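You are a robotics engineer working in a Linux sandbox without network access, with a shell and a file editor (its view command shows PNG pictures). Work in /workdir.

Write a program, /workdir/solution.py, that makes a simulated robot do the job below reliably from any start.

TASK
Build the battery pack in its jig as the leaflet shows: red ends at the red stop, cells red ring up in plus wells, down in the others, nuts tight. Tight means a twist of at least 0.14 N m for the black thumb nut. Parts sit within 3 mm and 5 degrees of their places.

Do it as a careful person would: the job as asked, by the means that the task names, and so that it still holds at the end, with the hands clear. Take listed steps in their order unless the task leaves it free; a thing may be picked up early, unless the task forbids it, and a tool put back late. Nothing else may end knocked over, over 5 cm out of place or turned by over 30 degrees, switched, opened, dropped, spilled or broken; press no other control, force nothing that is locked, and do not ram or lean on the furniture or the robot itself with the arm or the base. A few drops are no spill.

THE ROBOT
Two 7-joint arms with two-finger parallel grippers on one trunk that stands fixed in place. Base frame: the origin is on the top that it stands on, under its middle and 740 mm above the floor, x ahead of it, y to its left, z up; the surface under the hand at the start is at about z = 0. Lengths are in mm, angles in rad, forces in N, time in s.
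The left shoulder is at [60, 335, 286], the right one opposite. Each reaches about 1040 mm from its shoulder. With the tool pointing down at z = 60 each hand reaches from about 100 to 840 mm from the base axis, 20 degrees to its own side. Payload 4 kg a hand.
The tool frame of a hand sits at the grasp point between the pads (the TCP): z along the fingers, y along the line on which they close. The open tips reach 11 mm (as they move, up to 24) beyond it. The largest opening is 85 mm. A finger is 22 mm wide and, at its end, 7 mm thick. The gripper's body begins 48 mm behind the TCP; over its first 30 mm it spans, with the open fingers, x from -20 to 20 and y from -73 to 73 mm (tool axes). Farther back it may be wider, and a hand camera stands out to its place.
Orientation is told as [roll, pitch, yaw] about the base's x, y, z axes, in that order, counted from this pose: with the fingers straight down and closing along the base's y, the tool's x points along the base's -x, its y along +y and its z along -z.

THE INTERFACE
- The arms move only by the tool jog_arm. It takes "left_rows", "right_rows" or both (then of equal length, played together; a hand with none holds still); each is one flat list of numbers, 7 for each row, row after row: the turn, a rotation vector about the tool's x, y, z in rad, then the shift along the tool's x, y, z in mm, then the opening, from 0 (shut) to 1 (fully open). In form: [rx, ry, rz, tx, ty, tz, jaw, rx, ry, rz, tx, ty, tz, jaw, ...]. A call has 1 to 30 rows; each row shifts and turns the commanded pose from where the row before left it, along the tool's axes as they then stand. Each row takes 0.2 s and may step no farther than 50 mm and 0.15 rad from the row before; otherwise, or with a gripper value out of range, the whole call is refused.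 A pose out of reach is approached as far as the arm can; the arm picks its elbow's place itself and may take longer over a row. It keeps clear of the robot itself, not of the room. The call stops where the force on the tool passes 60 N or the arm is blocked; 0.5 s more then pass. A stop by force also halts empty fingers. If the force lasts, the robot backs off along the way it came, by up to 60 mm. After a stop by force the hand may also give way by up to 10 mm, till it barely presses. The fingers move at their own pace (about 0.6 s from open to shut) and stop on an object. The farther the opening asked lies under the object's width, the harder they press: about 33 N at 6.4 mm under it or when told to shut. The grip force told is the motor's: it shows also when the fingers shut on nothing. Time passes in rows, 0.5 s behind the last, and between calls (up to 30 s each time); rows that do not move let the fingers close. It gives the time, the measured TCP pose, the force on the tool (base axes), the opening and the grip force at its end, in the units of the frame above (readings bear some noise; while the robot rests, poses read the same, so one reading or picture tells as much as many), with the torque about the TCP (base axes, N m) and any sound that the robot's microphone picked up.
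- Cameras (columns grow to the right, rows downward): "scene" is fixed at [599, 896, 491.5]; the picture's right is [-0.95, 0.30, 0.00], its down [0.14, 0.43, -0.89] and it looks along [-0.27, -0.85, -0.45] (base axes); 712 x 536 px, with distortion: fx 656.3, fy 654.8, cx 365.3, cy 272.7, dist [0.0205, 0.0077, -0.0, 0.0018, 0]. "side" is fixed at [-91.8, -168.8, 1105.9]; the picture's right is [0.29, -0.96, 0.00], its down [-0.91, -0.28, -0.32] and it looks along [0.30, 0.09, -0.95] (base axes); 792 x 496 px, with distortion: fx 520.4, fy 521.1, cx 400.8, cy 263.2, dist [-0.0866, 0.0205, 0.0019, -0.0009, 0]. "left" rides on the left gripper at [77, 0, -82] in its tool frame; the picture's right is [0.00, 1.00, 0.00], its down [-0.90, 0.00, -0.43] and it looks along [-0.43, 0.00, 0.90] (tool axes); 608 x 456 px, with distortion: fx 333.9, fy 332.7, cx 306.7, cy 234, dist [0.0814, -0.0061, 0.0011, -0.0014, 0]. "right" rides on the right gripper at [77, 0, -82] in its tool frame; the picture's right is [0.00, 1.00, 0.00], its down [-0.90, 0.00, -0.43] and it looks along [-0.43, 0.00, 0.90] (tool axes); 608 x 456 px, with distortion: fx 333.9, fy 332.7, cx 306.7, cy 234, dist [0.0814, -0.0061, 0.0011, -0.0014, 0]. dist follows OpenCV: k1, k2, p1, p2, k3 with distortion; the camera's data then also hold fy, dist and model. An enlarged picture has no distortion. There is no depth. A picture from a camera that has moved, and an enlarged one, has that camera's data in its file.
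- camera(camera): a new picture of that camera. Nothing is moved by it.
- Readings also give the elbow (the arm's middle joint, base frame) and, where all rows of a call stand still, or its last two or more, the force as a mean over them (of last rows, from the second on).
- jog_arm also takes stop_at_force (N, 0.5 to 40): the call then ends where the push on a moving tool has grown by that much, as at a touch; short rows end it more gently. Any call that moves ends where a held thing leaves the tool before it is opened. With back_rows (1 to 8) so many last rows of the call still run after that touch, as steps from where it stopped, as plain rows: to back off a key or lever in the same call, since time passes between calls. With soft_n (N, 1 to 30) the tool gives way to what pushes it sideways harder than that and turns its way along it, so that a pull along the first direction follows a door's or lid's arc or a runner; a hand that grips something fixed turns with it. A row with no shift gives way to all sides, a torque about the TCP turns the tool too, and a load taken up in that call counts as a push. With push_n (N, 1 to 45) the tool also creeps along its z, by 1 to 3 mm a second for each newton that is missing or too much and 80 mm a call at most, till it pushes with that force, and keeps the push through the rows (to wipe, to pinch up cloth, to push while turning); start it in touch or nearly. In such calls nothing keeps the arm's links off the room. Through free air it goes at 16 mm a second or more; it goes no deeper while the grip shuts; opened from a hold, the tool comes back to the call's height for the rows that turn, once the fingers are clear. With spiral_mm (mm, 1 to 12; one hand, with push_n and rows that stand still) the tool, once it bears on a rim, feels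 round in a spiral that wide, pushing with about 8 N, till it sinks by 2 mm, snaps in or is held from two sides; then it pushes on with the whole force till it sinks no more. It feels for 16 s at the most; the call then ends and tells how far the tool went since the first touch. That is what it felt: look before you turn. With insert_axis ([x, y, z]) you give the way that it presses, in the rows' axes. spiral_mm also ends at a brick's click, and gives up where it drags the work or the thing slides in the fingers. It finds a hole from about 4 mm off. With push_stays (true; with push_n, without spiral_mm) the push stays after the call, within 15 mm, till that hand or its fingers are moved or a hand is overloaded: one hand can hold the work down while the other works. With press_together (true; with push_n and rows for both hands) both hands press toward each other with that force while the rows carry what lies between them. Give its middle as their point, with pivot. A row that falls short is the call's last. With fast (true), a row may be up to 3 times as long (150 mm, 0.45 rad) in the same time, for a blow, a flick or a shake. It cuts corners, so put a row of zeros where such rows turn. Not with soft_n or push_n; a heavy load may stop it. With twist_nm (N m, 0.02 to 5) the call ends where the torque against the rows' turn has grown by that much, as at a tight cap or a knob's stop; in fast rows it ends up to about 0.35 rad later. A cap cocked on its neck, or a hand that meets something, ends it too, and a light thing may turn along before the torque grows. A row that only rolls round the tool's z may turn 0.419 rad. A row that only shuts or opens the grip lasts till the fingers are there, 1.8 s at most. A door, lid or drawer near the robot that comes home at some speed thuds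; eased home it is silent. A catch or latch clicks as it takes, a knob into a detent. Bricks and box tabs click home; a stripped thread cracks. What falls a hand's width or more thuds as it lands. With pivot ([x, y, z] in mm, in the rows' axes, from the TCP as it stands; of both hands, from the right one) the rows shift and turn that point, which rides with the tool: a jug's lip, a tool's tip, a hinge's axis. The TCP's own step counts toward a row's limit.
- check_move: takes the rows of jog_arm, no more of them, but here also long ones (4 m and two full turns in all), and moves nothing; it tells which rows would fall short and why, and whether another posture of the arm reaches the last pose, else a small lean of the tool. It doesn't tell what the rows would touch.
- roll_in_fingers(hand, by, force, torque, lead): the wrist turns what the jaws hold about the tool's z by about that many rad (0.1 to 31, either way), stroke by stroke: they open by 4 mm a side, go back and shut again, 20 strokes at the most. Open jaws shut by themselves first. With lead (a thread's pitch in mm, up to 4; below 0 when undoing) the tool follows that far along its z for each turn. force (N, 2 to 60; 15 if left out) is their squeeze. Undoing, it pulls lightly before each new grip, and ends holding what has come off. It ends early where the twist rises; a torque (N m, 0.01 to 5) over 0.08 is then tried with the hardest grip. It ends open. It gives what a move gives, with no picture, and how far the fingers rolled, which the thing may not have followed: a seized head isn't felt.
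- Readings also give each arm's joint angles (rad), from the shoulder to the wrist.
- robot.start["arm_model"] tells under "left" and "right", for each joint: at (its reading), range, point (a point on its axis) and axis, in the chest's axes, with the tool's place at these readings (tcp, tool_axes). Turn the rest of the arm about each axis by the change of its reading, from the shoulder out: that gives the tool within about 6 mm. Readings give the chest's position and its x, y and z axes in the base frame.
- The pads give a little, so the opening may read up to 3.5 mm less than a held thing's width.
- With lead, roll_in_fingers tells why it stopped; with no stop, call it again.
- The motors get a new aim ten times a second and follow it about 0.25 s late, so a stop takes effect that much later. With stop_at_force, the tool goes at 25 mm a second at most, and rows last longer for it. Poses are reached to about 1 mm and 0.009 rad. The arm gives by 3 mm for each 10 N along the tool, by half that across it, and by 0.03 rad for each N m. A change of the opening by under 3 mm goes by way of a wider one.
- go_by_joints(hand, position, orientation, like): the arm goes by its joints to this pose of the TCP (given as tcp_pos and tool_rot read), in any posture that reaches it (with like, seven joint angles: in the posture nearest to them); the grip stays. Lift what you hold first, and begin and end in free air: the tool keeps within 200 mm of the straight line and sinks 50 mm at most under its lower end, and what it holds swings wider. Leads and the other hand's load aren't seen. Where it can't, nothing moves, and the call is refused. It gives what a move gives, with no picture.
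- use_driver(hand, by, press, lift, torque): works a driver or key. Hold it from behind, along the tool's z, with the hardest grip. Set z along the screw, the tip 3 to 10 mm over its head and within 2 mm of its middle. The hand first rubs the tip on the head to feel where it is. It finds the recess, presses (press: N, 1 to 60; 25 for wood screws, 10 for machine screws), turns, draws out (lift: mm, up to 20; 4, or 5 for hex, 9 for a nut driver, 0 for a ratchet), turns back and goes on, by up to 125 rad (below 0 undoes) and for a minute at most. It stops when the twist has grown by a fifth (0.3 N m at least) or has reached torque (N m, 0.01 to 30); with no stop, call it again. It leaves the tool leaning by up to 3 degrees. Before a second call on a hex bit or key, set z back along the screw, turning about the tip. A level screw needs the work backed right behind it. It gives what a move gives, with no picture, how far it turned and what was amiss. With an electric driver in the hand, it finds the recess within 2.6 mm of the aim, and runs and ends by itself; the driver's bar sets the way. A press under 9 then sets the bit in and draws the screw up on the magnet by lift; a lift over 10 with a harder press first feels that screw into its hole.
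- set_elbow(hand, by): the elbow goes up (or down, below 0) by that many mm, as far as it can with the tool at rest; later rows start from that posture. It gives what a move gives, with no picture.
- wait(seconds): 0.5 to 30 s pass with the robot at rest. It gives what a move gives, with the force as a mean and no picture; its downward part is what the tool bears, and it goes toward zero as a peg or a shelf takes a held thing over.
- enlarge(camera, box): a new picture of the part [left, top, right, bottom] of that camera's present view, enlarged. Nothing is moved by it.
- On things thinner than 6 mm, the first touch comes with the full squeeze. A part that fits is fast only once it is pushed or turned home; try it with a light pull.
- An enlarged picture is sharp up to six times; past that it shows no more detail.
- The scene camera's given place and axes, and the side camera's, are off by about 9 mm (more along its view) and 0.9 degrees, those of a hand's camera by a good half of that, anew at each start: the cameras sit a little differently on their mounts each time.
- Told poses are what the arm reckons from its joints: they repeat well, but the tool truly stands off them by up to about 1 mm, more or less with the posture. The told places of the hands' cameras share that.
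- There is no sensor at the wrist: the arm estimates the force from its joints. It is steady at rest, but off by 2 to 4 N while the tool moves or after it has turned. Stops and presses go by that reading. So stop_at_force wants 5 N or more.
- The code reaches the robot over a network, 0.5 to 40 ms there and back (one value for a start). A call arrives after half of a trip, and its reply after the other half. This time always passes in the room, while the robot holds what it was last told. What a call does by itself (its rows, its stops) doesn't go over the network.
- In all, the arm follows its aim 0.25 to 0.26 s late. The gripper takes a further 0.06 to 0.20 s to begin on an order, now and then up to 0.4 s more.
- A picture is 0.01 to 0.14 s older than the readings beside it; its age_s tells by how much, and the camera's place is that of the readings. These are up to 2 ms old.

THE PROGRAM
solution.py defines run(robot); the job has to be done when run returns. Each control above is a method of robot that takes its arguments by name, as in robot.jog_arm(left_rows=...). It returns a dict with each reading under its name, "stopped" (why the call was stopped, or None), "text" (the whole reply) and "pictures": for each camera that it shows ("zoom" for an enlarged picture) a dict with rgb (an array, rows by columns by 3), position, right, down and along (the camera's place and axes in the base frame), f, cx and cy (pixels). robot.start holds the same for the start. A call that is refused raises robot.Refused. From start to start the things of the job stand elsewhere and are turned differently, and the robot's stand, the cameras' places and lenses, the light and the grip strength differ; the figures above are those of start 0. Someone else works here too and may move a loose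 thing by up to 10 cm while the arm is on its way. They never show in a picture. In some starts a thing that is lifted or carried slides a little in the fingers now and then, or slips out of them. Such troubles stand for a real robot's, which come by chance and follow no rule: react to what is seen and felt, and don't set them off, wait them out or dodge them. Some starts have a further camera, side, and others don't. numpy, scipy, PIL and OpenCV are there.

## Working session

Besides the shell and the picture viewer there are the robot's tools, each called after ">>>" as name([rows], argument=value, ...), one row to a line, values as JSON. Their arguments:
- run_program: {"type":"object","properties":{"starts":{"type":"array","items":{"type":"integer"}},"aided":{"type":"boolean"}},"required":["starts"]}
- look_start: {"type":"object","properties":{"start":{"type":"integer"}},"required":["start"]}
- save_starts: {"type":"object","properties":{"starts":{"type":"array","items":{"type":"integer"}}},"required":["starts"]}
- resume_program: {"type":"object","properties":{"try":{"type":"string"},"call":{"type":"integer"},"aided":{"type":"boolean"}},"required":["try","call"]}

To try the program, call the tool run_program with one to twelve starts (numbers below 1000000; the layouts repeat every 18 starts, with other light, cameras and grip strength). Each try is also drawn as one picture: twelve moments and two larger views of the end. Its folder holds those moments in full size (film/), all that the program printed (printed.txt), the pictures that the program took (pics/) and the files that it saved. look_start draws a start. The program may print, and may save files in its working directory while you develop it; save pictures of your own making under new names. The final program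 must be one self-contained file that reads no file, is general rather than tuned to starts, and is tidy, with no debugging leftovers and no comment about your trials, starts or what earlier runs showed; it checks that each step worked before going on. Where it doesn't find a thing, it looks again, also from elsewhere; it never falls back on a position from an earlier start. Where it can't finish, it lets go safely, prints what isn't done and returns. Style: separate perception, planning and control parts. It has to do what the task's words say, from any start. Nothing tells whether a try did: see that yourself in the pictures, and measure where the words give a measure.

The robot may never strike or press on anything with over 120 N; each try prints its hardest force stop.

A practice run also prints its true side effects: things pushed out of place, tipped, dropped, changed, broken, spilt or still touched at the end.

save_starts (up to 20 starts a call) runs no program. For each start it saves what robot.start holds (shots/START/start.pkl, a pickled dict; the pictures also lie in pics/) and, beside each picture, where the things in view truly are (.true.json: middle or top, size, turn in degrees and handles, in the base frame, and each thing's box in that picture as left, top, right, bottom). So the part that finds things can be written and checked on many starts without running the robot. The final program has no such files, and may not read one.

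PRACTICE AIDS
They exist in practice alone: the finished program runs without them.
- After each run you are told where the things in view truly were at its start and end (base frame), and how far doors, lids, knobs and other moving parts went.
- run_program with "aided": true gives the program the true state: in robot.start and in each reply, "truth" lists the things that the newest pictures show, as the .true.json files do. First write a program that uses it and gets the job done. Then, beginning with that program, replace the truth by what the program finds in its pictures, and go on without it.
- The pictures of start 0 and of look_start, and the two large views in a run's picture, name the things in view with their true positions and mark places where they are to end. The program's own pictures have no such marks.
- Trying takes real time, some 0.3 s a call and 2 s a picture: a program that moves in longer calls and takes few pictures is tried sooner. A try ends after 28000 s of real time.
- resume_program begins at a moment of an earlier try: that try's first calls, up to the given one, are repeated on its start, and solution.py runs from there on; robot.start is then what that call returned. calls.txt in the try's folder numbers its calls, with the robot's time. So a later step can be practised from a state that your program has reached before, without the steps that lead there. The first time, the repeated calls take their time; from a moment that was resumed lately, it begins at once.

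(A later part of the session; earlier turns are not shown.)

```bash
cd /workdir && cat src/65_skills.py src/68_handler.py
```

```text
class Crew:
    """Both arms, moving about one world without meeting."""

    def __init__(self, robot):
        self.arms = [Arm(robot, side) for side in ("left", "right")]
        self.world = World(np.vstack([arm.ground() for arm in self.arms]))
        self.plan = Planner(self.world, self.arms)

    def travel(self, arm, postures, other_stays=False):
        """Takes an arm to the last of postures, after sending the other one home if that is near any of them."""
        postures, other = np.reshape(postures, (-1, 7)), self.plan.other(arm)
        if not (other_stays or other.at_home) and self.plan.crowds(arm, postures):
            self.travel(other, other.home, True)
        if np.abs(postures[-1] - arm.joints).max() < 0.02:
            return
        ways = self.plan.route(arm, postures[-1])
        if not (other_stays or other.at_home) and (ways is None or len(ways) > 2):
            self.travel(other, other.home, True)
            ways = self.plan.route(arm, postures[-1])
        ways = ways or self.plan.route(arm, postures[-1], thorough=True)
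        if ways is None:
            raise Setback(f"the {arm.side} arm has no free way")
        if not all(arm.swing_to(way) for way in ways):
            raise Setback(f"the {arm.side} arm was stopped on its way")

    def rise(self, arm):
        """Lifts a hand, and what it holds, clear of all that lies on the table; opens it if it is empty."""
        points = hand_probes(round(arm.opening))[0]
        lowest = carry(arm.pose, np.vstack([points, arm.load()]) if arm.held else points)[:, 2].min()
        if lowest < CLUTTER_TOP + 10:
            lift = CLUTTER_TOP + 15 - lowest
            if not arm.jog(above(arm.pose, lift), 15) and arm.short:
                inward = unit((arm.chain.shoulder - arm.pose[:3, 3]) * [1, 1, 0])
                arm.jog(shift(60 * inward + 50 * Z) @ arm.pose, 15)
        if not arm.held:
            arm.set_opening(FULL_OPENING)

    def go_home(self):
        """Sends both arms home, first the one that has a free way."""
        for arm in sorted(self.arms, key=lambda a: self.plan.route(a, a.home) is None):
            self.travel(arm, arm.home, True)

    def view(self, arm, points=None, rim=8.0):
        """A picture of a hand's camera: of all that it sees, or enlarged around points."""
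        view = (points is not None and arm.close_up(points, rim)) or arm.picture()
        view.robot = [solid for a in self.arms for solid in a.solids()] + self.plan.fixtures()
        return view


class Scout:
    """Finds what lies where."""
    FINGER_BOXES = ((0, 290, 221, 456), (387, 290, 608, 456))
    QUARTERS = [(x, y, x + 336, y + 252) for x in (0, 272) for y in (0, 204)]

    def __init__(self, crew):
        self.crew, self.world, self.plan = crew, crew.world, crew.plan

    def lookouts(self, around=None):
        """Moves the arms from lookout to lookout till all of the table, or what lies around a point, has been shown."""
        for _ in range(16):
            spots = self.world.unsearched()
            spots = spots[np.min([np.linalg.norm((spots - a.chain.shoulder)[:, :2], axis=1)
                                  for a in self.crew.arms], axis=0) < 950]
            if around is not None:
                spots = spots[np.linalg.norm((spots - around)[:, :2], axis=1) < 220]
            found = self.plan.lookout(spots, 25)
            if not found:
                return
            arm, joints = found
            try:
                self.crew.travel(arm, joints)
                yield arm
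            except Setback:
                self.world.searched |= in_sight(arm.chain.forward(joints)[2] @ CAMERA, self.world.GRID)

    def survey(self):
        """The first look round, in which the hands' cameras are also calibrated on the open fingers."""
        views, pairs = [], {arm: [] for arm in self.crew.arms}
        for arm in self.crew.arms:
            arm.set_opening(FULL_OPENING)
            arm.jog(shift(0, 0, max(0, 390 - arm.pose[2, 3])) @ arm.pose)
        for arm in itertools.chain(self.crew.arms, self.lookouts()):
            view = self.crew.view(arm)
            self.world.chart(view)
            views.append((arm, view))
            if len(pairs[arm]) < 3:
                pairs[arm].append((copy.copy(view), [arm.picture(box) for box in self.FINGER_BOXES]))
            self.choose_homes()
        for arm in self.crew.arms:
            arm.mount = camera_mount(pairs[arm])[1]
        for arm, view in views:
            view.pose = view.told @ arm.mount
        detect(self.world, [view for _, view in views], SEARCH_ORDER)
        self.find((LEAFLET, JIG))
        self.world.floor = 0.0
        self.world.add_board_rest()
        self.choose_homes()

    def choose_homes(self):
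        for arm in self.crew.arms:
            arm.home = self.plan.home(arm)

    def find(self, kinds):
        """Looks for the missing things of these kinds: near where one was lost, then all over the table."""
        rounds = [(self.world.lost_at, False)] * (self.world.lost_at is not None) + [(None, False), (None, True)]
        whim = self.plan.whim
        for around, eager in rounds:
            if not self.world.missing(kinds):
                break
            self.world.searched[:] = False
            self.plan.whim = whim + 0.6 * eager
            for arm in self.lookouts(around):
                views = [self.crew.view(arm)]
                self.world.chart(views[0])
                review(self.world, views[0])
                if NUT in self.world.missing(kinds):
                    views += [arm.picture(box) for box in self.QUARTERS]
                for view in views:
                    view.robot = views[0].robot
                detect(self.world, views[1:] or views, SEARCH_ORDER if self.world.floor else PARTS, eager)
                if not self.world.missing(kinds):
                    break
        self.plan.whim, self.world.lost_at = whim, None

    def check_around(self, arm, focus):
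        """Brings the loose parts up to date with what a hand's camera shows."""
        view = self.crew.view(arm)
        review(self.world, view, focus)
        detect(self.world, [view], PARTS)

    def look_at(self, thing):
        """Looks at a loose thing anew, from wherever it shows well."""
        found = self.plan.viewpoint(self.crew.arms, thing.skin[::5], (240, 320, 420), without=[thing], need=0.5)
        if found:
            self.crew.travel(*found)
            self.check_target(found[0], thing)

    def check_target(self, arm, thing):
        """Looks at a thing from its hover, to see that it is still there, and exactly where."""
        self.check_around(arm, thing.middle)
        view = thing in self.world.things and self.crew.view(arm, thing.skin, 20.0)
        if not view or not confirm(thing, view, self.world):
            self.world.lost_at = thing.middle
            raise Setback(f"the {thing.kind.name} is not where it was")
        return view

    def check_again(self, arm, thing, earlier):
        """Looks at a thing from near by, together with an earlier view."""
        view = self.crew.view(arm, thing.skin)
        open_share, agreeing = presence(thing, view, self.world)
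        if open_share > 0.3 and agreeing < 0.5 or refit(thing, [earlier, view], self.world, 2.0) < 0.45:
            raise Setback(f"the {thing.kind.name} has moved")

    def check_grip(self, arm):
        """Measures how a part sits between the fingers."""
        arm.settle()
        arm.held.pose = arm.part_pose
        found = locate_held(arm.held, arm.pose, self.crew.view(arm, arm.held.skin, 14.0), self.world)
        if found.support > 0.45:
            arm.grip = Grip(inv(found.pose) @ arm.pose, arm.grip.width)

    def sight_handover(self, giver, taker):
        """Where the giver's part is, as the taker reckons places."""
        skin = carry(giver.part_pose, giver.held.kind.skin)
        own, across = self.crew.view(giver, skin), self.crew.view(taker, skin)
        own.wobble, across.wobble = (0.05, 0.0002), (1.2, 0.004)
        own.blockers = across.blockers = Shape(own.robot)
        told, part = across.pose, held_guess(giver.held.kind, giver.part_pose, giver.pose)
        fit([part], [own, across], 4.0)
        if part.support < 0.45:
            raise Setback(f"the {giver.held.kind.name} is not seen where it was held")
        return told @ inv(across.pose) @ part.pose

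    def sight_slot(self, arm, observer, slot, span):
        """Measures a held part and the base of its slot against each other, from two sides if may be."""
        arm.settle()
        skin, base = carry(arm.part_pose, slot.kind.skin), self.world.of(slot.base)[0]
        views = [self.crew.view(arm, np.vstack([skin, base.skin])), self.crew.view(arm, skin)]
        for view in views:
            view.wobble = (0.05, 0.0002)
        if observer:
            views.append(self.crew.view(observer, np.vstack([skin, base.skin])))
            views[-1].wobble = (1.2, 0.004)
        part = held_guess(slot.kind, arm.part_pose, arm.pose)
        under = locate_on_base(part, slot, views, self.world, span)
        if min(part.support, under.support) < 0.5:
            raise Setback(f"the {slot.kind.name} is not seen clearly over its place")
        arm.grip, base.pose = Grip(inv(part.pose) @ arm.pose, arm.grip.width), under.pose

    def sight_seat(self, arms, slot):
        """How a part lies against its seat, in the seat's axes, or None where it is not seen there."""
        thing, base = slot.thing, self.world.of(slot.base)[0]
        points = np.vstack([thing.skin, base.skin]) if slot.kind.size > 100 else thing.skin
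        views = [self.crew.view(arm, points, 8.0 if slot.kind.size > 100 else 45.0) for arm in arms]
        for view in views[1:]:
            view.wobble = (1.2, 0.004)
        part = Guess(slot.kind.shape, thing.pose, (2, 2, 3, 0.03, 0.03, 0.02))
        under = locate_on_base(part, slot, views, self.world, 3.5)
        if part.support < 0.55 or presence(Thing(slot.kind, part.pose), views[0], self.world, [thing])[1] < 0.5:
            return None
        return inv(under.pose @ slot.seat) @ part.pose

    def sight_nut(self, arm, nut):
        """Where a nut on its post is, as that arm reckons places."""
        view = self.crew.view(arm, nut.skin, 20.0)
        view.blockers = Shape(view.robot)
        view.wobble, guess = (0.05, 0.0002), Guess(NUT.shape, nut.pose, (2, 2, 0.7, 0.01, 0.01, 0.001))
        fit([guess], [view], 3.0)
        return (guess if guess.support > 0.6 else nut).pose[:3, 3]
class Handler:
    """Picks parts up, passes them on and puts them in."""

    def __init__(self, crew, scout):
        self.crew, self.scout, self.world, self.plan = crew, scout, crew.world, crew.plan

    def pick(self, pick):
        thing, arm = pick.thing, pick.reach.arm
        arm.set_opening(FULL_OPENING)
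        self.crew.travel(arm, pick.reach.postures)
        first = self.scout.check_target(arm, thing)
        reach = self.renewed(pick)
        arm.move(reach.near)
        self.scout.check_again(arm, thing, first)
        reach = self.renewed(pick)
        arm.set_opening(reach.opening)
        arm.move(above(reach.tool, 24))
        arm.jog(reach.tool, 4, stop_at_force=10)
        miss = inv(reach.tool) @ arm.pose
        if norm(miss[:3, 3]) > 4:
            raise Setback(f"the fingers met something on the way to the {thing.kind.name}")
        self.grip(arm, thing, Grip(pick.twin @ pick.grip.pose @ shift(miss[:3, 3] * [1, 0, 1]), pick.grip.width))
        arm.move(above(arm.pose, 25), 6, stop_at_force=25)
        arm.move(reach.near)
        arm.move(reach.hover)
        self.scout.check_grip(arm)

    def renewed(self, pick):
        """The reach of a pick for where its thing now is."""
        thing, old = pick.thing, pick.reach
        tools = [thing.pose @ twin @ pick.grip.pose for twin in thing.kind.twins]
        if thing.kind.round:
            axis = thing.pose[:3, 2]
            tools = [thing.pose @ turn(Z, angle) @ pick.grip.pose for angle in np.arange(180) * PI / 90]
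        best = min(range(len(tools)), key=lambda k: norm(between(old.tool, tools[k])[3:]))
        change = between(old.tool, tools[best])
        pick.twin = inv(thing.pose) @ tools[best] @ inv(pick.grip.pose)
        reach = (norm(change[:3]) < 20 and norm(change[3:]) < 0.4
                 and self.plan.grasp(old.arm, thing, pick.grip, tools[best], moved(old.hover, change), pick.posture))
        if not reach:
            raise Setback(f"the {thing.kind.name} has to be taken in another way")
        return reach

    def grip(self, arm, thing, grip):
        """Shuts the fingers on a thing."""
        opening = arm.opening
        arm.set_opening(0)
        if not arm.fits(grip):
            arm.set_opening(opening)
            raise Setback(f"the fingers did not shut on the {thing.kind.name}")
        arm.held, arm.grip, thing.state = thing, grip, "held"

    def let_go(self, arm, opening):
        thing, arm.held = arm.held, None
        thing.pose, thing.state = arm.part_pose, "loose"
        arm.set_opening(opening)
        return thing

    def hand_over(self, handover):
        giver, reach = handover.give.arm, handover.take
        taker, thing = reach.arm, giver.held
        self.crew.travel(giver, handover.give.postures[0])
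        taker.set_opening(FULL_OPENING)
        self.crew.travel(taker, reach.postures, True)
        before = giver.grip.pose
        self.scout.check_grip(giver)
        slide = between(before, giver.grip.pose)
        if norm(slide[:3]) > 5 or norm(slide[3:]) > 0.15:
            raise Setback(f"the {thing.kind.name} has slid in the fingers")
        tool = self.scout.sight_handover(giver, taker) @ handover.grip.pose
        try:
            taker.move(tool @ shift(-38 * Z))
            taker.set_opening(reach.opening)
            taker.move(tool, 4, stop_at_force=10)
            self.grip(taker, thing, handover.grip)
        except Setback:
            taker.jog(reach.hover, 10)
            raise
        giver.held = None
        try:
            giver.set_opening(handover.give.opening)
        finally:
            giver.jog(giver.pose @ shift(-70 * Z), 15)
        giver.set_opening(FULL_OPENING)
        self.scout.check_grip(taker)

    def set_down(self, reach):
        arm = reach.arm
        self.crew.travel(arm, reach.postures)
        self.scout.check_around(arm, reach.tool[:3, 3])
        if self.plan.clearance(arm, reach.postures, reach.opening, self.plan.scenery(), arm.load(), -8.0).min() < 0:
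            raise Setback("the spot on the table is taken")
        arm.move(reach.near)
        arm.move(shift(0, 0, 12) @ reach.tool)
        arm.jog(shift(0, 0, -4) @ reach.tool, 1.5, stop_at_force=7)
        thing = self.let_go(arm, reach.opening)
        flat = self.world.laid_flat(thing, thing.pose)
        thing.pose = thing.kind.unspun(thing.pose if flat is None else flat)
        self.back_off(reach)
        self.scout.check_around(arm, thing.middle)

    def back_off(self, reach):
        arm = reach.arm
        arm.jog(above(arm.pose, 24), 8)
        arm.jog(reach.near if reach.near[2, 3] > arm.pose[2, 3] else above(arm.pose, 5))
        arm.jog(reach.hover)
        arm.set_opening(FULL_OPENING)

    def post_observer(self, reach, slot):
        """Brings the other hand's camera to where it sees the slot from the side; None if there is no such place."""
        arm = reach.arm
        observer, low = self.plan.other(arm), shift(0, 0, slot.entry + 6) @ reach.tool
        skin = slot.kind.skin[::max(1, len(slot.kind.skin) // 40)]
        targets = carry(low @ inv(arm.grip.pose), skin)
        hands = [solid for tool in (low, reach.tool) for solid in placed(tool, hand_solids(arm.opening + 8))]
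        extra = arm.solids() + hands + arm.chain.solids(reach.postures[0], arm.opening)[-3:]
        found = self.plan.viewpoint([observer], targets, (300, 360, 430), 1.0,
                                    [unit(targets.mean(0) - carry(low, CAMERA[:3, 3]))], extra, need=0.3)
        if found:
            observer.set_opening(FULL_OPENING)
            self.crew.travel(observer, found[1], True)
        return found and observer

    def seated_tool(self, arm, slot):
        """The tool's pose at which the held part sits in its slot."""
        seat, part = self.world.seat(slot), arm.part_pose
        if slot.kind.round:
            return pose(swing(part[:3, 2], seat[:3, 2]) @ part[:3, :3], seat[:3, 3]) @ arm.grip.pose
        return min((seat @ twin for twin in slot.kind.twins), key=lambda s: norm(between(part, s)[3:])) @ arm.grip.pose

    def align(self, reach, observer, slot):
        """Brings a held part square over its slot, just short of touching."""
        arm = reach.arm
        for look, span in enumerate((4.0, 1.5, 1.2, 1.2)):
            self.scout.sight_slot(arm, observer, slot, span)
            tool = self.seated_tool(arm, slot)
            if norm(between(reach.tool, tool)[:3]) > 12 or norm(between(reach.tool, tool)[3:]) > 0.2:
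                raise Setback(f"the {slot.kind.name} has slid in the fingers")
            misses = carry(tool, arm.load()) - carry(arm.pose, arm.load())
            if look and np.abs(misses[:, :2]).max() < 0.45:
                return
            arm.move(shift(0, 0, slot.entry + 4) @ tool, 12, stop_at_force=10)
            if look and np.abs(misses[:, :2]).max() < 1.0:
                return

    def lower(self, arm, slot, feel):
        """Sinks an aligned part till it bears; tells whether that is in its seat."""
        seated = self.seated_tool(arm, slot)[2, 3] + THREAD_LENGTH * (slot.kind is NUT)
        slack = 2.2 if slot.kind is NUT else 3.8 if slot.kind.size > 100 else 2.8
        arm.jog(shift(0, 0, seated - 7 - arm.pose[2, 3]) @ arm.pose, 1.5, stop_at_force=8)
        if feel and arm.pose[2, 3] > seated + slack:
            arm.feel_down(3)
            if arm.pose[2, 3] > seated + slack:
                arm.jog(shift(0, 0, seated - 7 - arm.pose[2, 3]) @ arm.pose, 1.5, stop_at_force=8)
        return arm.pose[2, 3] < seated + slack

    def insert(self, reach, slot):
        """Puts the held part into its slot, and sees that it sits there."""
        arm, thing = reach.arm, reach.arm.held
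        self.crew.travel(arm, reach.postures)
        observer = self.post_observer(reach, slot)
        before = arm.grip.pose
        self.scout.check_grip(arm)
        if norm(between(before, arm.grip.pose)[:3]) > 6 or norm(between(before, arm.grip.pose)[3:]) > 0.12:
            raise Setback(f"the {slot.kind.name} has slid in the fingers")
        arm.move(reach.near)
        try:
            for attempt in range(3):
                self.align(reach, observer, slot)
                if self.lower(arm, slot, attempt > 0):
                    break
                arm.move(shift(0, 0, slot.entry + 8) @ self.seated_tool(arm, slot), 8)
            else:
                raise Setback(f"the {slot.kind.name} did not go into its place")
        except Slipped:
            pass
        self.let_go(arm, arm.opening if slot.kind is NUT and arm.fits(arm.grip) else reach.opening)
        slot.thing, thing.pose = thing, self.world.seat(slot) @ shift(0, 0, THREAD_LENGTH / 2 * (slot.kind is NUT))
        if slot.kind is NUT and arm.fits(arm.grip):
            arm.roll(15.0, 0.06)
            arm.set_opening(reach.opening)
        self.back_off(reach)
        self.check_seat([arm] + [observer] * bool(observer), slot)

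    def check_seat(self, arms, slot):
        """Notes a part as seated if it is seen so; else it counts as lost, after a second look from elsewhere."""
        thing = slot.thing
        for second_look in (False, True):
            if second_look:
                sights = [unit(thing.middle - carry(arms[0].pose, CAMERA[:3, 3]))]
                found = self.plan.viewpoint(arms[:1], thing.skin[thing.skin[:, 2] > thing.skin[:, 2].max() - 3],
                                            (190, 240, 300), 0.5, sights, without=[thing])
                if found:
                    self.crew.travel(*found)
            offset = self.scout.sight_seat(arms, slot)
            if offset is not None and slot.holds(offset):
                thing.state, thing.pose = "seated", self.world.seat(slot) @ shift(0, 0, offset[2, 3] * (slot.kind is NUT))
                return
        slot.thing = None
        if offset is None:
            self.world.things.remove(thing)
            self.world.lost_at = thing.middle
        else:
            thing.state, thing.pose = "loose", self.world.seat(slot) @ offset
        raise Setback(f"the {slot.kind.name} does not sit in its place")

    def tighten(self, slot):
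        """Turns a started nut till it is tight; tells how far it turned."""
        nut = slot.thing
        grip = min((g for g in NUT.grips if lean_of(g.pose) < 0.01), key=lambda g: g.cost)
        reaches = [reach for arm in self.crew.arms if (reach := self.plan.put(arm, grip, slot, [nut]))]
        if not reaches:
            raise Setback("no hand reaches the nut")
        reach = min(reaches, key=lambda r: np.abs(r.postures[-1] - r.arm.joints).sum())
        arm = reach.arm
        arm.set_opening(FULL_OPENING)
        self.crew.travel(arm, reach.postures)
        self.check_seat([arm], slot)
        self.crew.travel(arm, reach.postures)
        arm.move(reach.near)
        tool = pose(reach.tool[:3, :3], self.scout.sight_nut(arm, nut) + grip.pose[:3, 3])
        arm.set_opening(grip.width + 10)
        arm.move(shift(0, 0, 14) @ tool)
        arm.jog(tool, 3, stop_at_force=10)
        if arm.pose[2, 3] > tool[2, 3] + 3:
            raise Setback("the fingers met something on the way to the nut")
        turned, tight = 0.0, False
        while not tight and turned < 45:
            rolled, tight = arm.roll(30.0, NUT_TORQUE)
            turned += max(rolled, 5.0 * (not tight))
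        arm.set_opening(grip.width + 10)
        self.back_off(reach)
        self.check_seat([arm], slot)
        if not tight:
            nut.state, slot.thing = "loose", None
            raise Setback("the nut turns without getting tight")
        return turned
```

```bash
cd /workdir && cat src/70_job.py; cat dev/dry.py; cat dev/tools.py; ls dev; ls runs | tail -5
```

```text
# =============================================================================
# The job
# =============================================================================

class Job:
    PATIENCE = 14                    # setbacks in one step

    def __init__(self, robot):
        self.refused = robot.Refused
        self.crew = Crew(robot)
        self.world, self.plan = self.crew.world, self.crew.plan
        self.scout = Scout(self.crew)
        self.handler = Handler(self.crew, self.scout)
        self.slots, self.tight, self.purpose = leaflet_steps(), [], "slot"

    def undone(self):
        return ([slot.name for slot in self.slots if not (slot.thing and slot.thing.state == "seated")]
                + [f"tightening {slot.name}" for slot in self.slots if slot.kind is NUT and slot not in self.tight])

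    def run(self):
        self.scout.survey()
        if self.world.missing([JIG]):
            print("The jig was not found.")
            return
        fewest, setbacks, moves = len(self.undone()), 0, 0
        while self.undone() and setbacks < self.PATIENCE and moves < 4 * self.PATIENCE:
            self.plan.whim = 0.5 * max(0, setbacks - 1) + 0.2 * max(0, moves - 14)
            moves += 1
            try:
                self.advance()
            except (Setback, self.refused) as setback:
                print(f"{self.undone()[0]}: {setback}")
                setbacks += 1
                self.recover(setbacks)
            if len(self.undone()) < fewest:
                fewest, setbacks, moves = len(self.undone()), 0, 0

    def advance(self):
        """Makes the next move toward the first step that is not done."""
        slot = next((slot for slot in self.slots if not (slot.thing and slot.thing.state == "seated")), None)
        holder = next((arm for arm in self.crew.arms if arm.held), None)
        if holder:
            self.deliver(holder, slot)
        elif slot:
            self.fetch(slot)
        else:
            self.tighten_next()

    def fetch(self, slot):
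        if self.world.missing() and (self.world.lost_at is not None or slot.kind is CASE or not self.world.loose(slot.kind)):
            self.scout.find(PARTS if self.world.lost_at is not None or slot.kind is CASE else [slot.kind])
        things, in_the_way = self.world.loose(slot.kind), self.plan.in_the_way(slot)
        if not things:
            self.world.phantoms.clear()
            raise Setback(f"no {slot.kind.name} is to be seen")
        if in_the_way and in_the_way[0].kind is not slot.kind or len(in_the_way) > 1:
            things, pick = in_the_way[:1], self.plan.pick_to_set_down(in_the_way[0])
            self.purpose = "aside"
        else:
            things = in_the_way or things
            pick, self.purpose = self.plan.supply(things, slot), "slot"
        for neighbour in [] if pick else self.plan.neighbours(things):
            pick, self.purpose = self.plan.pick_to_set_down(neighbour), "aside"
            if pick:
                break
        if not pick:
            self.scout.look_at(things[0])
            raise Setback(f"no hand can take the {things[0].kind.name}")
        self.handler.pick(pick)

    def deliver(self, arm, slot):
        kind = arm.held.kind
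        if self.purpose == "slot" and slot and slot.kind is kind:
            if reach := self.plan.put(arm, arm.grip, slot):
                return self.handler.insert(reach, slot)
            if kind not in (LINK, NUT) and (handover := self.plan.handover(arm, arm.grip, slot)):
                return self.handler.hand_over(handover)
        if reach := self.plan.set_down(arm, kind, arm.grip):
            return self.handler.set_down(reach)
        raise Setback(f"there is nowhere to put the {kind.name}")

    def tighten_next(self):
        """The board rocks on the links, so a nut that has turned may have changed the other one's hold."""
        nuts = [slot for slot in self.slots if slot.kind is NUT]
        slot = next(slot for slot in reversed(nuts) if slot not in self.tight)
        turned = self.handler.tighten(slot)
        self.tight = self.tight * (turned < 0.6) + [slot]

    def recover(self, setbacks):
        """Takes stock after a setback, and gets the hands clear."""
        for arm in self.crew.arms:
            if arm.held and not arm.fits(arm.grip):
                self.world.things.remove(arm.held)
                self.world.lost_at, arm.held = arm.pose[:3, 3] * [1, 1, 0], None
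        self.tight = [slot for slot in self.tight if slot.thing]
        if setbacks % 4 == 0:
            self.purpose = "aside"
        try:
            for arm in self.crew.arms:
                self.crew.rise(arm)
            if setbacks % 3 == 0:
                self.crew.go_home()
        except (Setback, self.refused):
            self.recover(1) if any(arm.held and not arm.fits(arm.grip) for arm in self.crew.arms) else None

    def finish(self):
        """Puts down what is still held, and takes the hands clear."""
        self.plan.whim = 0.0
        for _ in range(3):
            try:
                for arm in self.crew.arms:
                    if arm.held and (reach := self.plan.set_down(arm, arm.held.kind, arm.grip)):
                        self.handler.set_down(reach)
                self.crew.go_home()
                return
            except (Setback, self.refused):
                self.recover(1)


def run(robot):
    job = Job(robot)
    try:
        job.run()
    finally:
        job.finish()
        undone = job.undone()
        print("Not done: " + "; ".join(undone) if undone else "The pack is built and both nuts are tight.")
# planning-only dry run: python3 dev/dry.py N... [-v]
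exec(open('dev/off.py').read())
V='-v' in sys.argv; KINDS={k.name:k for k in SEARCH_ORDER}; CPU={}
def timed(name):
    f=getattr(Planner,name)
    def g(*a,**k):
        t=time.process_time(); r=f(*a,**k); CPU[name]=CPU.get(name,0)+time.process_time()-t; return r
    setattr(Planner,name,g)
for n in('supply','route','put','handover','set_down','viewpoint','in_the_way','grasp'): timed(n)
def jog(s,goal,step=35,**o):
    if o.get('stop_at_force',99)<9: goal=shift(0,0,7 if o['stop_at_force']==8 else 4)@goal
    for k in range(1,5):
        j,st=s.chain.solve(moved(s.pose,between(s.pose,goal)*k/4)[None]); d=np.where(np.isfinite(st[0]),np.abs(j[0]-s.joints).max(1),np.inf)
        if d.min()>1.2: s.short=True; s.stopped=None; LOG.append('SHORT'); return False
        s.joints=j[0,d.argmin()]
    s.pose=goal; s.short=False; return True
def swing_to(s,j,d=0): CPU['swing']=CPU.get('swing',0)+.8+3*np.abs(j-s.joints).max(); s.joints=np.array(j); s.pose=s.chain.forward(j)[2]; return True
def set_opening(s,o): s.opening=o if o else s.want
Arm.jog,Arm.swing_to,Arm.set_opening,Arm.settle=jog,swing_to,set_opening,lambda s:None
Arm.roll=lambda s,by,t:(0.0,True)
_g=Handler.grip
def grip(s,arm,thing,g): arm.want=g.width; _g(s,arm,thing,g)
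Handler.grip=grip
for n in('check_around','check_target','check_again','check_grip','sight_slot','find','look_at'): setattr(Scout,n,lambda *a:None)
Scout.sight_handover=lambda s,g,t:g.part_pose; Scout.sight_seat=lambda s,a,slot:np.eye(4); Scout.sight_nut=lambda s,a,n:n.pose[:3,3]
def wrapm(name,fmt):
    f=getattr(Handler,name)
    def g(s,*a):
        LOG.append(fmt(*a)); V and print(LOG[-1],flush=True); r=f(s,*a)
        if name=='post_observer' and not r: LOG.append('NOOBS')
        return r
    setattr(Handler,name,g)
ln=lambda t:'' if lean_of(t)<.2 else '/%d'%math.degrees(lean_of(t))
wrapm('pick',lambda p:f"{p.thing.kind.name.split()[-1]}:{p.reach.arm.side[0]}{ln(p.reach.tool)}"+('' if p.reach.opening-p.grip.width>20 else '!%d'%(p.reach.opening-p.grip.width))+(f" {p.thing.middle.round()}" if V else ''))
wrapm('insert',lambda r,s:'>'+ln(r.tool)); wrapm('hand_over',lambda h:'H'); wrapm('set_down',lambda r:'DOWN'+ln(r.tool)); wrapm('tighten',lambda s:'T'); wrapm('post_observer',lambda r,s:'')
_r=Planner.route
def route(s,arm,goal,thorough=False):
    r=_r(s,arm,goal,thorough)
    if thorough: LOG.append('RRT%d'%len(r or []))
    if r is None and thorough and '-r' in sys.argv:
        o=s.other(arm); sc=s.scenery(extra=o.solids()+o.cargo()); J=np.linspace(arm.joints,goal,9)
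        print('NOROUTE',arm.side,arm.joints,goal,arm.pose[:3,3].round(),arm.chain.forward(goal)[2][:3,3].round(),'other',o.at_home,o.pose[:3,3].round(),'\n  all',s.clearance(arm,J,arm.opening,sc,arm.load()).round(),'other',s.clearance(arm,J,arm.opening,Shape(o.solids()),arm.load()).round(),'room',s.clearance(arm,J,arm.opening,Shape([]),arm.load()).round(),flush=True)
    return r
Planner.route=route
for n in map(int,[a for a in sys.argv[1:] if a[0]!='-']):
    LOG=[]; CPU.clear(); W,plan,arms,views,M=survey(n); W.things=[Thing(KINDS[k],p) for k,p in load(f'tmp/world{n}.pkl')]; W.floor=0.; W.add_board_rest()
    if len(W.of(NUT))<2: W.things.append(Thing(NUT,P(215,655,5,0,31)))
    J=Job(arms[0].robot); J.crew.arms[:]=arms; J.crew.world=J.world=J.scout.world=J.handler.world=J.plan.world=W
    J.scout.choose_homes(); J.scout.survey=lambda:None; t=time.process_time(); J.run(); J.finish()
    print(n,'DONE' if not J.undone() else 'UNDONE','%.0fs'%(time.process_time()-t),' '.join(l for l in LOG if l),{k:round(v) for k,v in CPU.items() if v>4},flush=True)
import pickle,glob,json,time,sys
np.set_printoptions(precision=2,suppress=True,linewidth=170)
def load(f): return pickle.load(open(f,'rb'))
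def overlay(view,guesses,zoomf=1,gamma=.7):
    im=(255*(view.rgb.clip(0,255)/255)**gamma).astype(np.uint8)[:,:,::-1]
    im=cv2.resize(im,None,fx=zoomf,fy=zoomf,interpolation=cv2.INTER_CUBIC).copy()
    for g in guesses:
        pts=visible_edges(view,g,[o for o in guesses if o is not g])[0]
        for u in view.project(carry(g.pose,pts)): cv2.circle(im,tuple(np.round(((u+.5)*zoomf-.5)*16).astype(int).tolist()),12,(0,255,255),-1,cv2.LINE_AA,4)
    return im
def sheet(ims,cols,out,scale=1):
    h=max(i.shape[0] for i in ims); w=max(i.shape[1] for i in ims); rows=-(-len(ims)//cols)
    M=np.zeros((h*rows,w*cols,3),np.uint8)
    for k,i in enumerate(ims): M[k//cols*h:k//cols*h+i.shape[0],k%cols*w:k%cols*w+i.shape[1]]=i
    cv2.imwrite(out,cv2.resize(M,None,fx=scale,fy=scale,interpolation=cv2.INTER_AREA))
def fit_dims(make,dims,free,groups,rounds=(2,1,.5,.3,.3),wobble=(.3,.001),verbose=True,mounts=None):
    """groups: list of [pose, spread, views]; fits dims + poses + station wobble (+ mounts by view.key)"""
    from scipy.optimize import least_squares
    dims=dict(dims); stations=list(dict.fromkeys(v.station for g in groups for v in g[2]))
    keys=list(mounts) if mounts else []
    base={id(v):v.pose.copy() for g in groups for v in g[2]}; p0=[g[0].copy() for g in groups]
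    x=np.r_[[dims[k] for k in free],np.zeros(6*(len(groups)+len(stations)+len(keys)))]; nf=len(free); x0=x.copy()
    SC=np.array([1,1,1,.005,.005,.005])
    def setx(x):
        d=dict(dims); d.update(zip(free,x[:nf])); sh=make(d); t=x[nf:].reshape(-1,6)*SC
        for i,g in enumerate(groups):
            g[0]=moved(p0[i],t[i])
            for v in g[2]:
                b=base[id(v)]
                if keys: b=b@moved(np.eye(4),t[len(groups)+len(stations)+keys.index(v.key)])
                v.pose=moved(b,t[len(groups)+stations.index(v.station)])
        return sh,t
    for span in rounds:
        sh,_=setx(x); M=[]
        for i,g in enumerate(groups):
            for v in g[2]:
                pts,nr,b,a=visible_edges(v,Guess(sh,g[0],None),[])
                if len(pts)<5: continue
                sc=v.scale(g[0][:3,3]); e,tr=find_edges(v,v.project(carry(g[0],pts)),nr,b,a,max(2,span*sc))
                loc=sh.local(pts,slice(None)); over=np.abs(loc)-sh.half[:,None]
                rad=np.hypot(loc[...,0],loc[...,1])-sh.half[:,:1]
                over[sh.round,:,0]=rad[sh.round]; over[sh.round,:,1]=rad[sh.round]
                srt=np.sort(np.abs(over),2); cost=srt[...,0]+srt[...,1]+10*np.maximum(over.max(2),0)-1e-3*np.arange(len(loc))[:,None]
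                k=cost.argmin(0); M.append((i,v,k,loc[k,np.arange(len(k))]/sh.half[k],nr,e,np.sqrt(tr),sc))
        def res(x):
            sh,t=setx(x); out=[]
            for i,v,k,l,nr,e,tr,sc in M:
                p=np.einsum('nij,nj->ni',sh.axes[k],l*sh.half[k])+sh.centres[k]
                r=((v.project(carry(groups[i][0],p))-e)*nr).sum(1)/sc/(span/3)
                out.append(tr*r/np.sqrt(1+r*r)*.5)
            out+=[t[i]/g[1] for i,g in enumerate(groups)]+[(t[len(groups):len(groups)+len(stations)]/np.repeat(wobble,3)).ravel(),(x[:nf]-x0[:nf])/3,(t[len(groups)+len(stations):]/np.repeat((8,.02),3)).ravel()]
            return np.concatenate(out)
        r=least_squares(res,x,max_nfev=6,diff_step=None); x=r.x
    sh,t=setx(x); sd=np.sqrt(np.diag(np.linalg.inv(r.jac.T@r.jac)))
    dims.update(zip(free,x[:nf]))
    if verbose: print(', '.join(f'{k}={dims[k]:.2f}({s:.2f})' for k,s in zip(free,sd)))
    for j,k in enumerate(keys): mounts[k]=mounts[k]@moved(np.eye(4),t[len(groups)+len(stations)+j])
    return dims,sh,t
def ortho(view,frame,xs,ys,res=4,grid=10,gamma=.55):
    gx,gy=np.meshgrid(np.arange(xs[0],xs[1],1/res),np.arange(ys[1],ys[0],-1/res))
    px=view.project(carry(frame,np.stack([gx,gy,0*gx],-1))).astype(np.float32)
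    im=cv2.remap(view.rgb,px,None,cv2.INTER_CUBIC); im=(255*(im.clip(0,255)/255)**gamma).astype(np.uint8)[:,:,::-1].copy(); o=im.copy()
    for x in range(int(math.ceil(xs[0]/grid))*grid,int(xs[1]),grid):
        u=int((x-xs[0])*res); cv2.line(o,(u,0),(u,im.shape[0]),(0,255,255),1)
    for y in range(int(math.ceil(ys[0]/grid))*grid,int(ys[1]),grid):
        v=int((ys[1]-y)*res); cv2.line(o,(0,v),(im.shape[1],v),(0,255,255),1)
    im=cv2.addWeighted(im,.75,o,.25,0)
    for x in range(int(math.ceil(xs[0]/grid/2))*grid*2,int(xs[1]),grid*2): cv2.putText(im,str(x),(int((x-xs[0])*res)-8,12),0,.35,(0,0,255),1)
    for y in range(int(math.ceil(ys[0]/grid))*grid,int(ys[1]),grid): cv2.putText(im,str(y),(0,int((ys[1]-y)*res)+3),0,.35,(0,0,255),1)
    return im
all_detect.sh
all_dry.sh
base.py
build.sh
calib0.py
dry.py
dshow.py
exp1.py
exp2.py
exp3.py
exp4.py
kin.py
m_fing.py
m_jig.py
m_parts.py
mont.py
off.py
summ.py
t_detect.py
tools.py
v_crop.py
v_ortho.py
v_survey.py
012_start9
013_start14
013_start15
013_start16
013_start17
```

```bash
cd /workdir && df -h . | tail -1; du -sh runs; ls runs/013_start14; ls runs/013_start14/pics | head -5; head -12 runs/013_start14/calls.txt; cat dev/off.py; sed -n 1,40p dev/exp3.py
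```

```text
/dev/vda        252G  3.3G   78G   4% /
1.6G	runs
calls.txt
film
film.png
log.txt
pics
printed.txt
solution.py
survey.pkl
000_left.json
000_left.png
000_right.json
000_right.png
000_scene.json
1 1.4 s jog_arm
2 2.7 s jog_arm
3 3.7 s wait
4 3.8 s enlarge
5 3.9 s enlarge
6 3.9 s enlarge
7 5.0 s wait
8 5.0 s enlarge
9 5.2 s enlarge
10 5.2 s enlarge
11 8.3 s go_by_joints
12 9.3 s wait
import glob,pickle,warnings
for f in sorted(glob.glob('/workdir/src/*.py')): exec(compile(open(f).read(),f,'exec'))
exec(open('/workdir/dev/tools.py').read())
def P(x,y,z,yaw=0,pitch=0): return shift(x,y,z)@turn(Z,math.radians(yaw))@turn(Y,math.radians(pitch))
class FakeRobot:
    class Refused(Exception): pass
    def __init__(s,n): s.start=load(f'/workdir/shots/{n}/start.pkl')
    def camera(s,camera): return s.start
import os
NAMES={'case':CASE,'frame':FRAME,'board':BOARD,'cover':COVER,'cell':CELL,'link':LINK,'nut':NUT,'leaflet':LEAFLET,'bin':BIN,'reel':SPOOL}
def truth(n):
    T={}
    for f in glob.glob(f'/workdir/shots/{n%18}/pics/*.true.json')+glob.glob(f'/workdir/shots/{n%18+18}/pics/*.true.json'):
        d=json.load(open(f)); d=d if isinstance(d,list) else d.get('things',d)
        for t in d:
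            k=CELL_HOLDER if t['name']=='cell holder' else PARTS_HOLDER if 'holder' in t['name'] else NAMES[t['name'].split()[-1]]
            if not any(k is a and norm(np.subtract(c,t['centre']))<6 for a,c in T): T[(k,tuple(t['centre']))]=t
    return [(k,t) for (k,_),t in T.items()]
def survey(n,cache=True):
    d=load(glob.glob(f'/workdir/runs/01[123]_start{n}/survey.pkl')[0]); r=FakeRobot.__new__(FakeRobot); r.start=d['start']
    arms=[Arm(r,s) for s in('left','right')]; W=World(d['ground']); plan=Planner(W,arms); views=[]
    tones={a.side:np.median([t for t in (table_tone(r['shot']['rgb']) for r in d['views'] if r['side']==a.side) if t is not None][:9],axis=0) for a in arms}
    f=f'/workdir/tmp/mount{n}.pkl'
    if cache and os.path.exists(f): M=load(f)
    else:
        M={s:camera_mount([(View(r['shot'],tones[s]),[View(p,tones[s]) for p in r['fingers']]) for r in d['views'] if r['side']==s and r['fingers']]) for s in tones}; pickle.dump(M,open(f,'wb'))
    for a in arms: a.mount=M[a.side][1]; a.tones=[tones[a.side]]
    for k,r in enumerate(d['views']):
        for a,st in zip(arms,r['state']): a.pose,a.joints,a.opening=st
        v=View(r['shot'],tones[r['side']],M[r['side']][1],k); v.robot=[s for a in arms for s in a.solids()]+plan.fixtures(); W.chart(v); views.append(v)
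    return W,plan,arms,views,M
COL=np.array([(60,70,20),(128,128,128),(0,0,0),(255,255,255),(0,0,255),(0,160,255),(0,70,160),(255,0,0),(170,255,120),(0,160,0),(255,0,255)],np.uint8)
import pickle, os, time
exec(open('/workdir/dev/tools.py').read())
def log(*a): print(*a,flush=True)
def fmt(step): return str(np.round(step*[1,1,1,1e3,1e3,1e3],2))
def rel(a,b): return between(np.eye(4),inv(a)@b)
def P(x,y,z,yaw=0,pitch=0): return shift(x,y,z)@turn(Z,math.radians(yaw))@turn(Y,math.radians(pitch))
class Job:
    def __init__(self, robot):
        self.robot=robot; self.n=0
        self.arms=[Arm(robot,s) for s in ('left','right')]
        self.world=World(np.array([[-300,-480,0],[-300,480,0],[790,680,0],[790,-680,0],[-80,680,0],[-80,-680,0.]]))
        self.world.table=self.world.room
        self.plan=Planner(self.world,self.arms)
    def dump(self,name,views,guesses):
        self.n+=1
        sheet([overlay(v,guesses) for v in views],len(views),f'd{self.n:03d}_{name}.png')
        pickle.dump(([(v.rgb.astype(np.float16),v.focal,v.centre,v.told,v.pose,v.station) for v in views],[g.pose for g in guesses]),open(f'd{self.n:03d}_{name}.pkl','wb'))
    def calibrate(self,arm):
        views=[arm.picture(),arm.picture([0,290,221,456]),arm.picture([387,290,608,456])]
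        for v in views: v.wobble=(7,.01)
        g=Guess(OPEN_FINGERS,arm.pose,[.001]*3+[1e-6]*3); fit([g],views[:1],10)
        for v in views[1:]: v.pose=v.told@inv(views[0].told)@views[0].pose
        fit([g],views[1:],1.5); arm.mount=inv(views[1].told)@views[1].pose; log(arm.side,'mount',fmt(rel(np.eye(4),arm.mount)),g.support)
    def bodies(self,arm):
        return arm.solids()+(placed(arm.pose@inv(arm.grip.pose),arm.held.kind.solids) if arm.held else [])
    def travel(self,arm,joints,stay=False):
        other=self.plan.other(arm)
        if np.abs(joints-arm.joints).max()<.02: return
        t=time.process_time()
        ways=self.plan.route(arm,joints,self.plan.scenery(extra=self.bodies(other)))
        if not stay and np.abs(other.joints-other.home).max()>.05 and (ways is None or len(ways)>1 or self.plan.clearance(arm,joints,arm.opening,Shape(other.solids()))[0]<35):
            self.travel(other,other.home,True); ways=self.plan.route(arm,joints,self.plan.scenery(extra=self.bodies(other)))
        log('travel',arm.side,None if ways is None else len(ways),'%.2fs'%(time.process_time()-t),arm.chain.forward(joints)[2][:3,3].round(),joints.round(2))
        if ways is None: raise Setback('no route')
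        for w in ways:
            if not arm.swing_to(w): log(arm.reply['text']); raise Setback('stopped')
        if np.abs(arm.joints-joints).max()>.03: log('  posture off',arm.joints-joints)
    def screens(self,views,without):
        b=Shape([s for a in self.arms for s in a.solids() if True]+self.world.solids(without))
        for v in views: v.blockers=b
```

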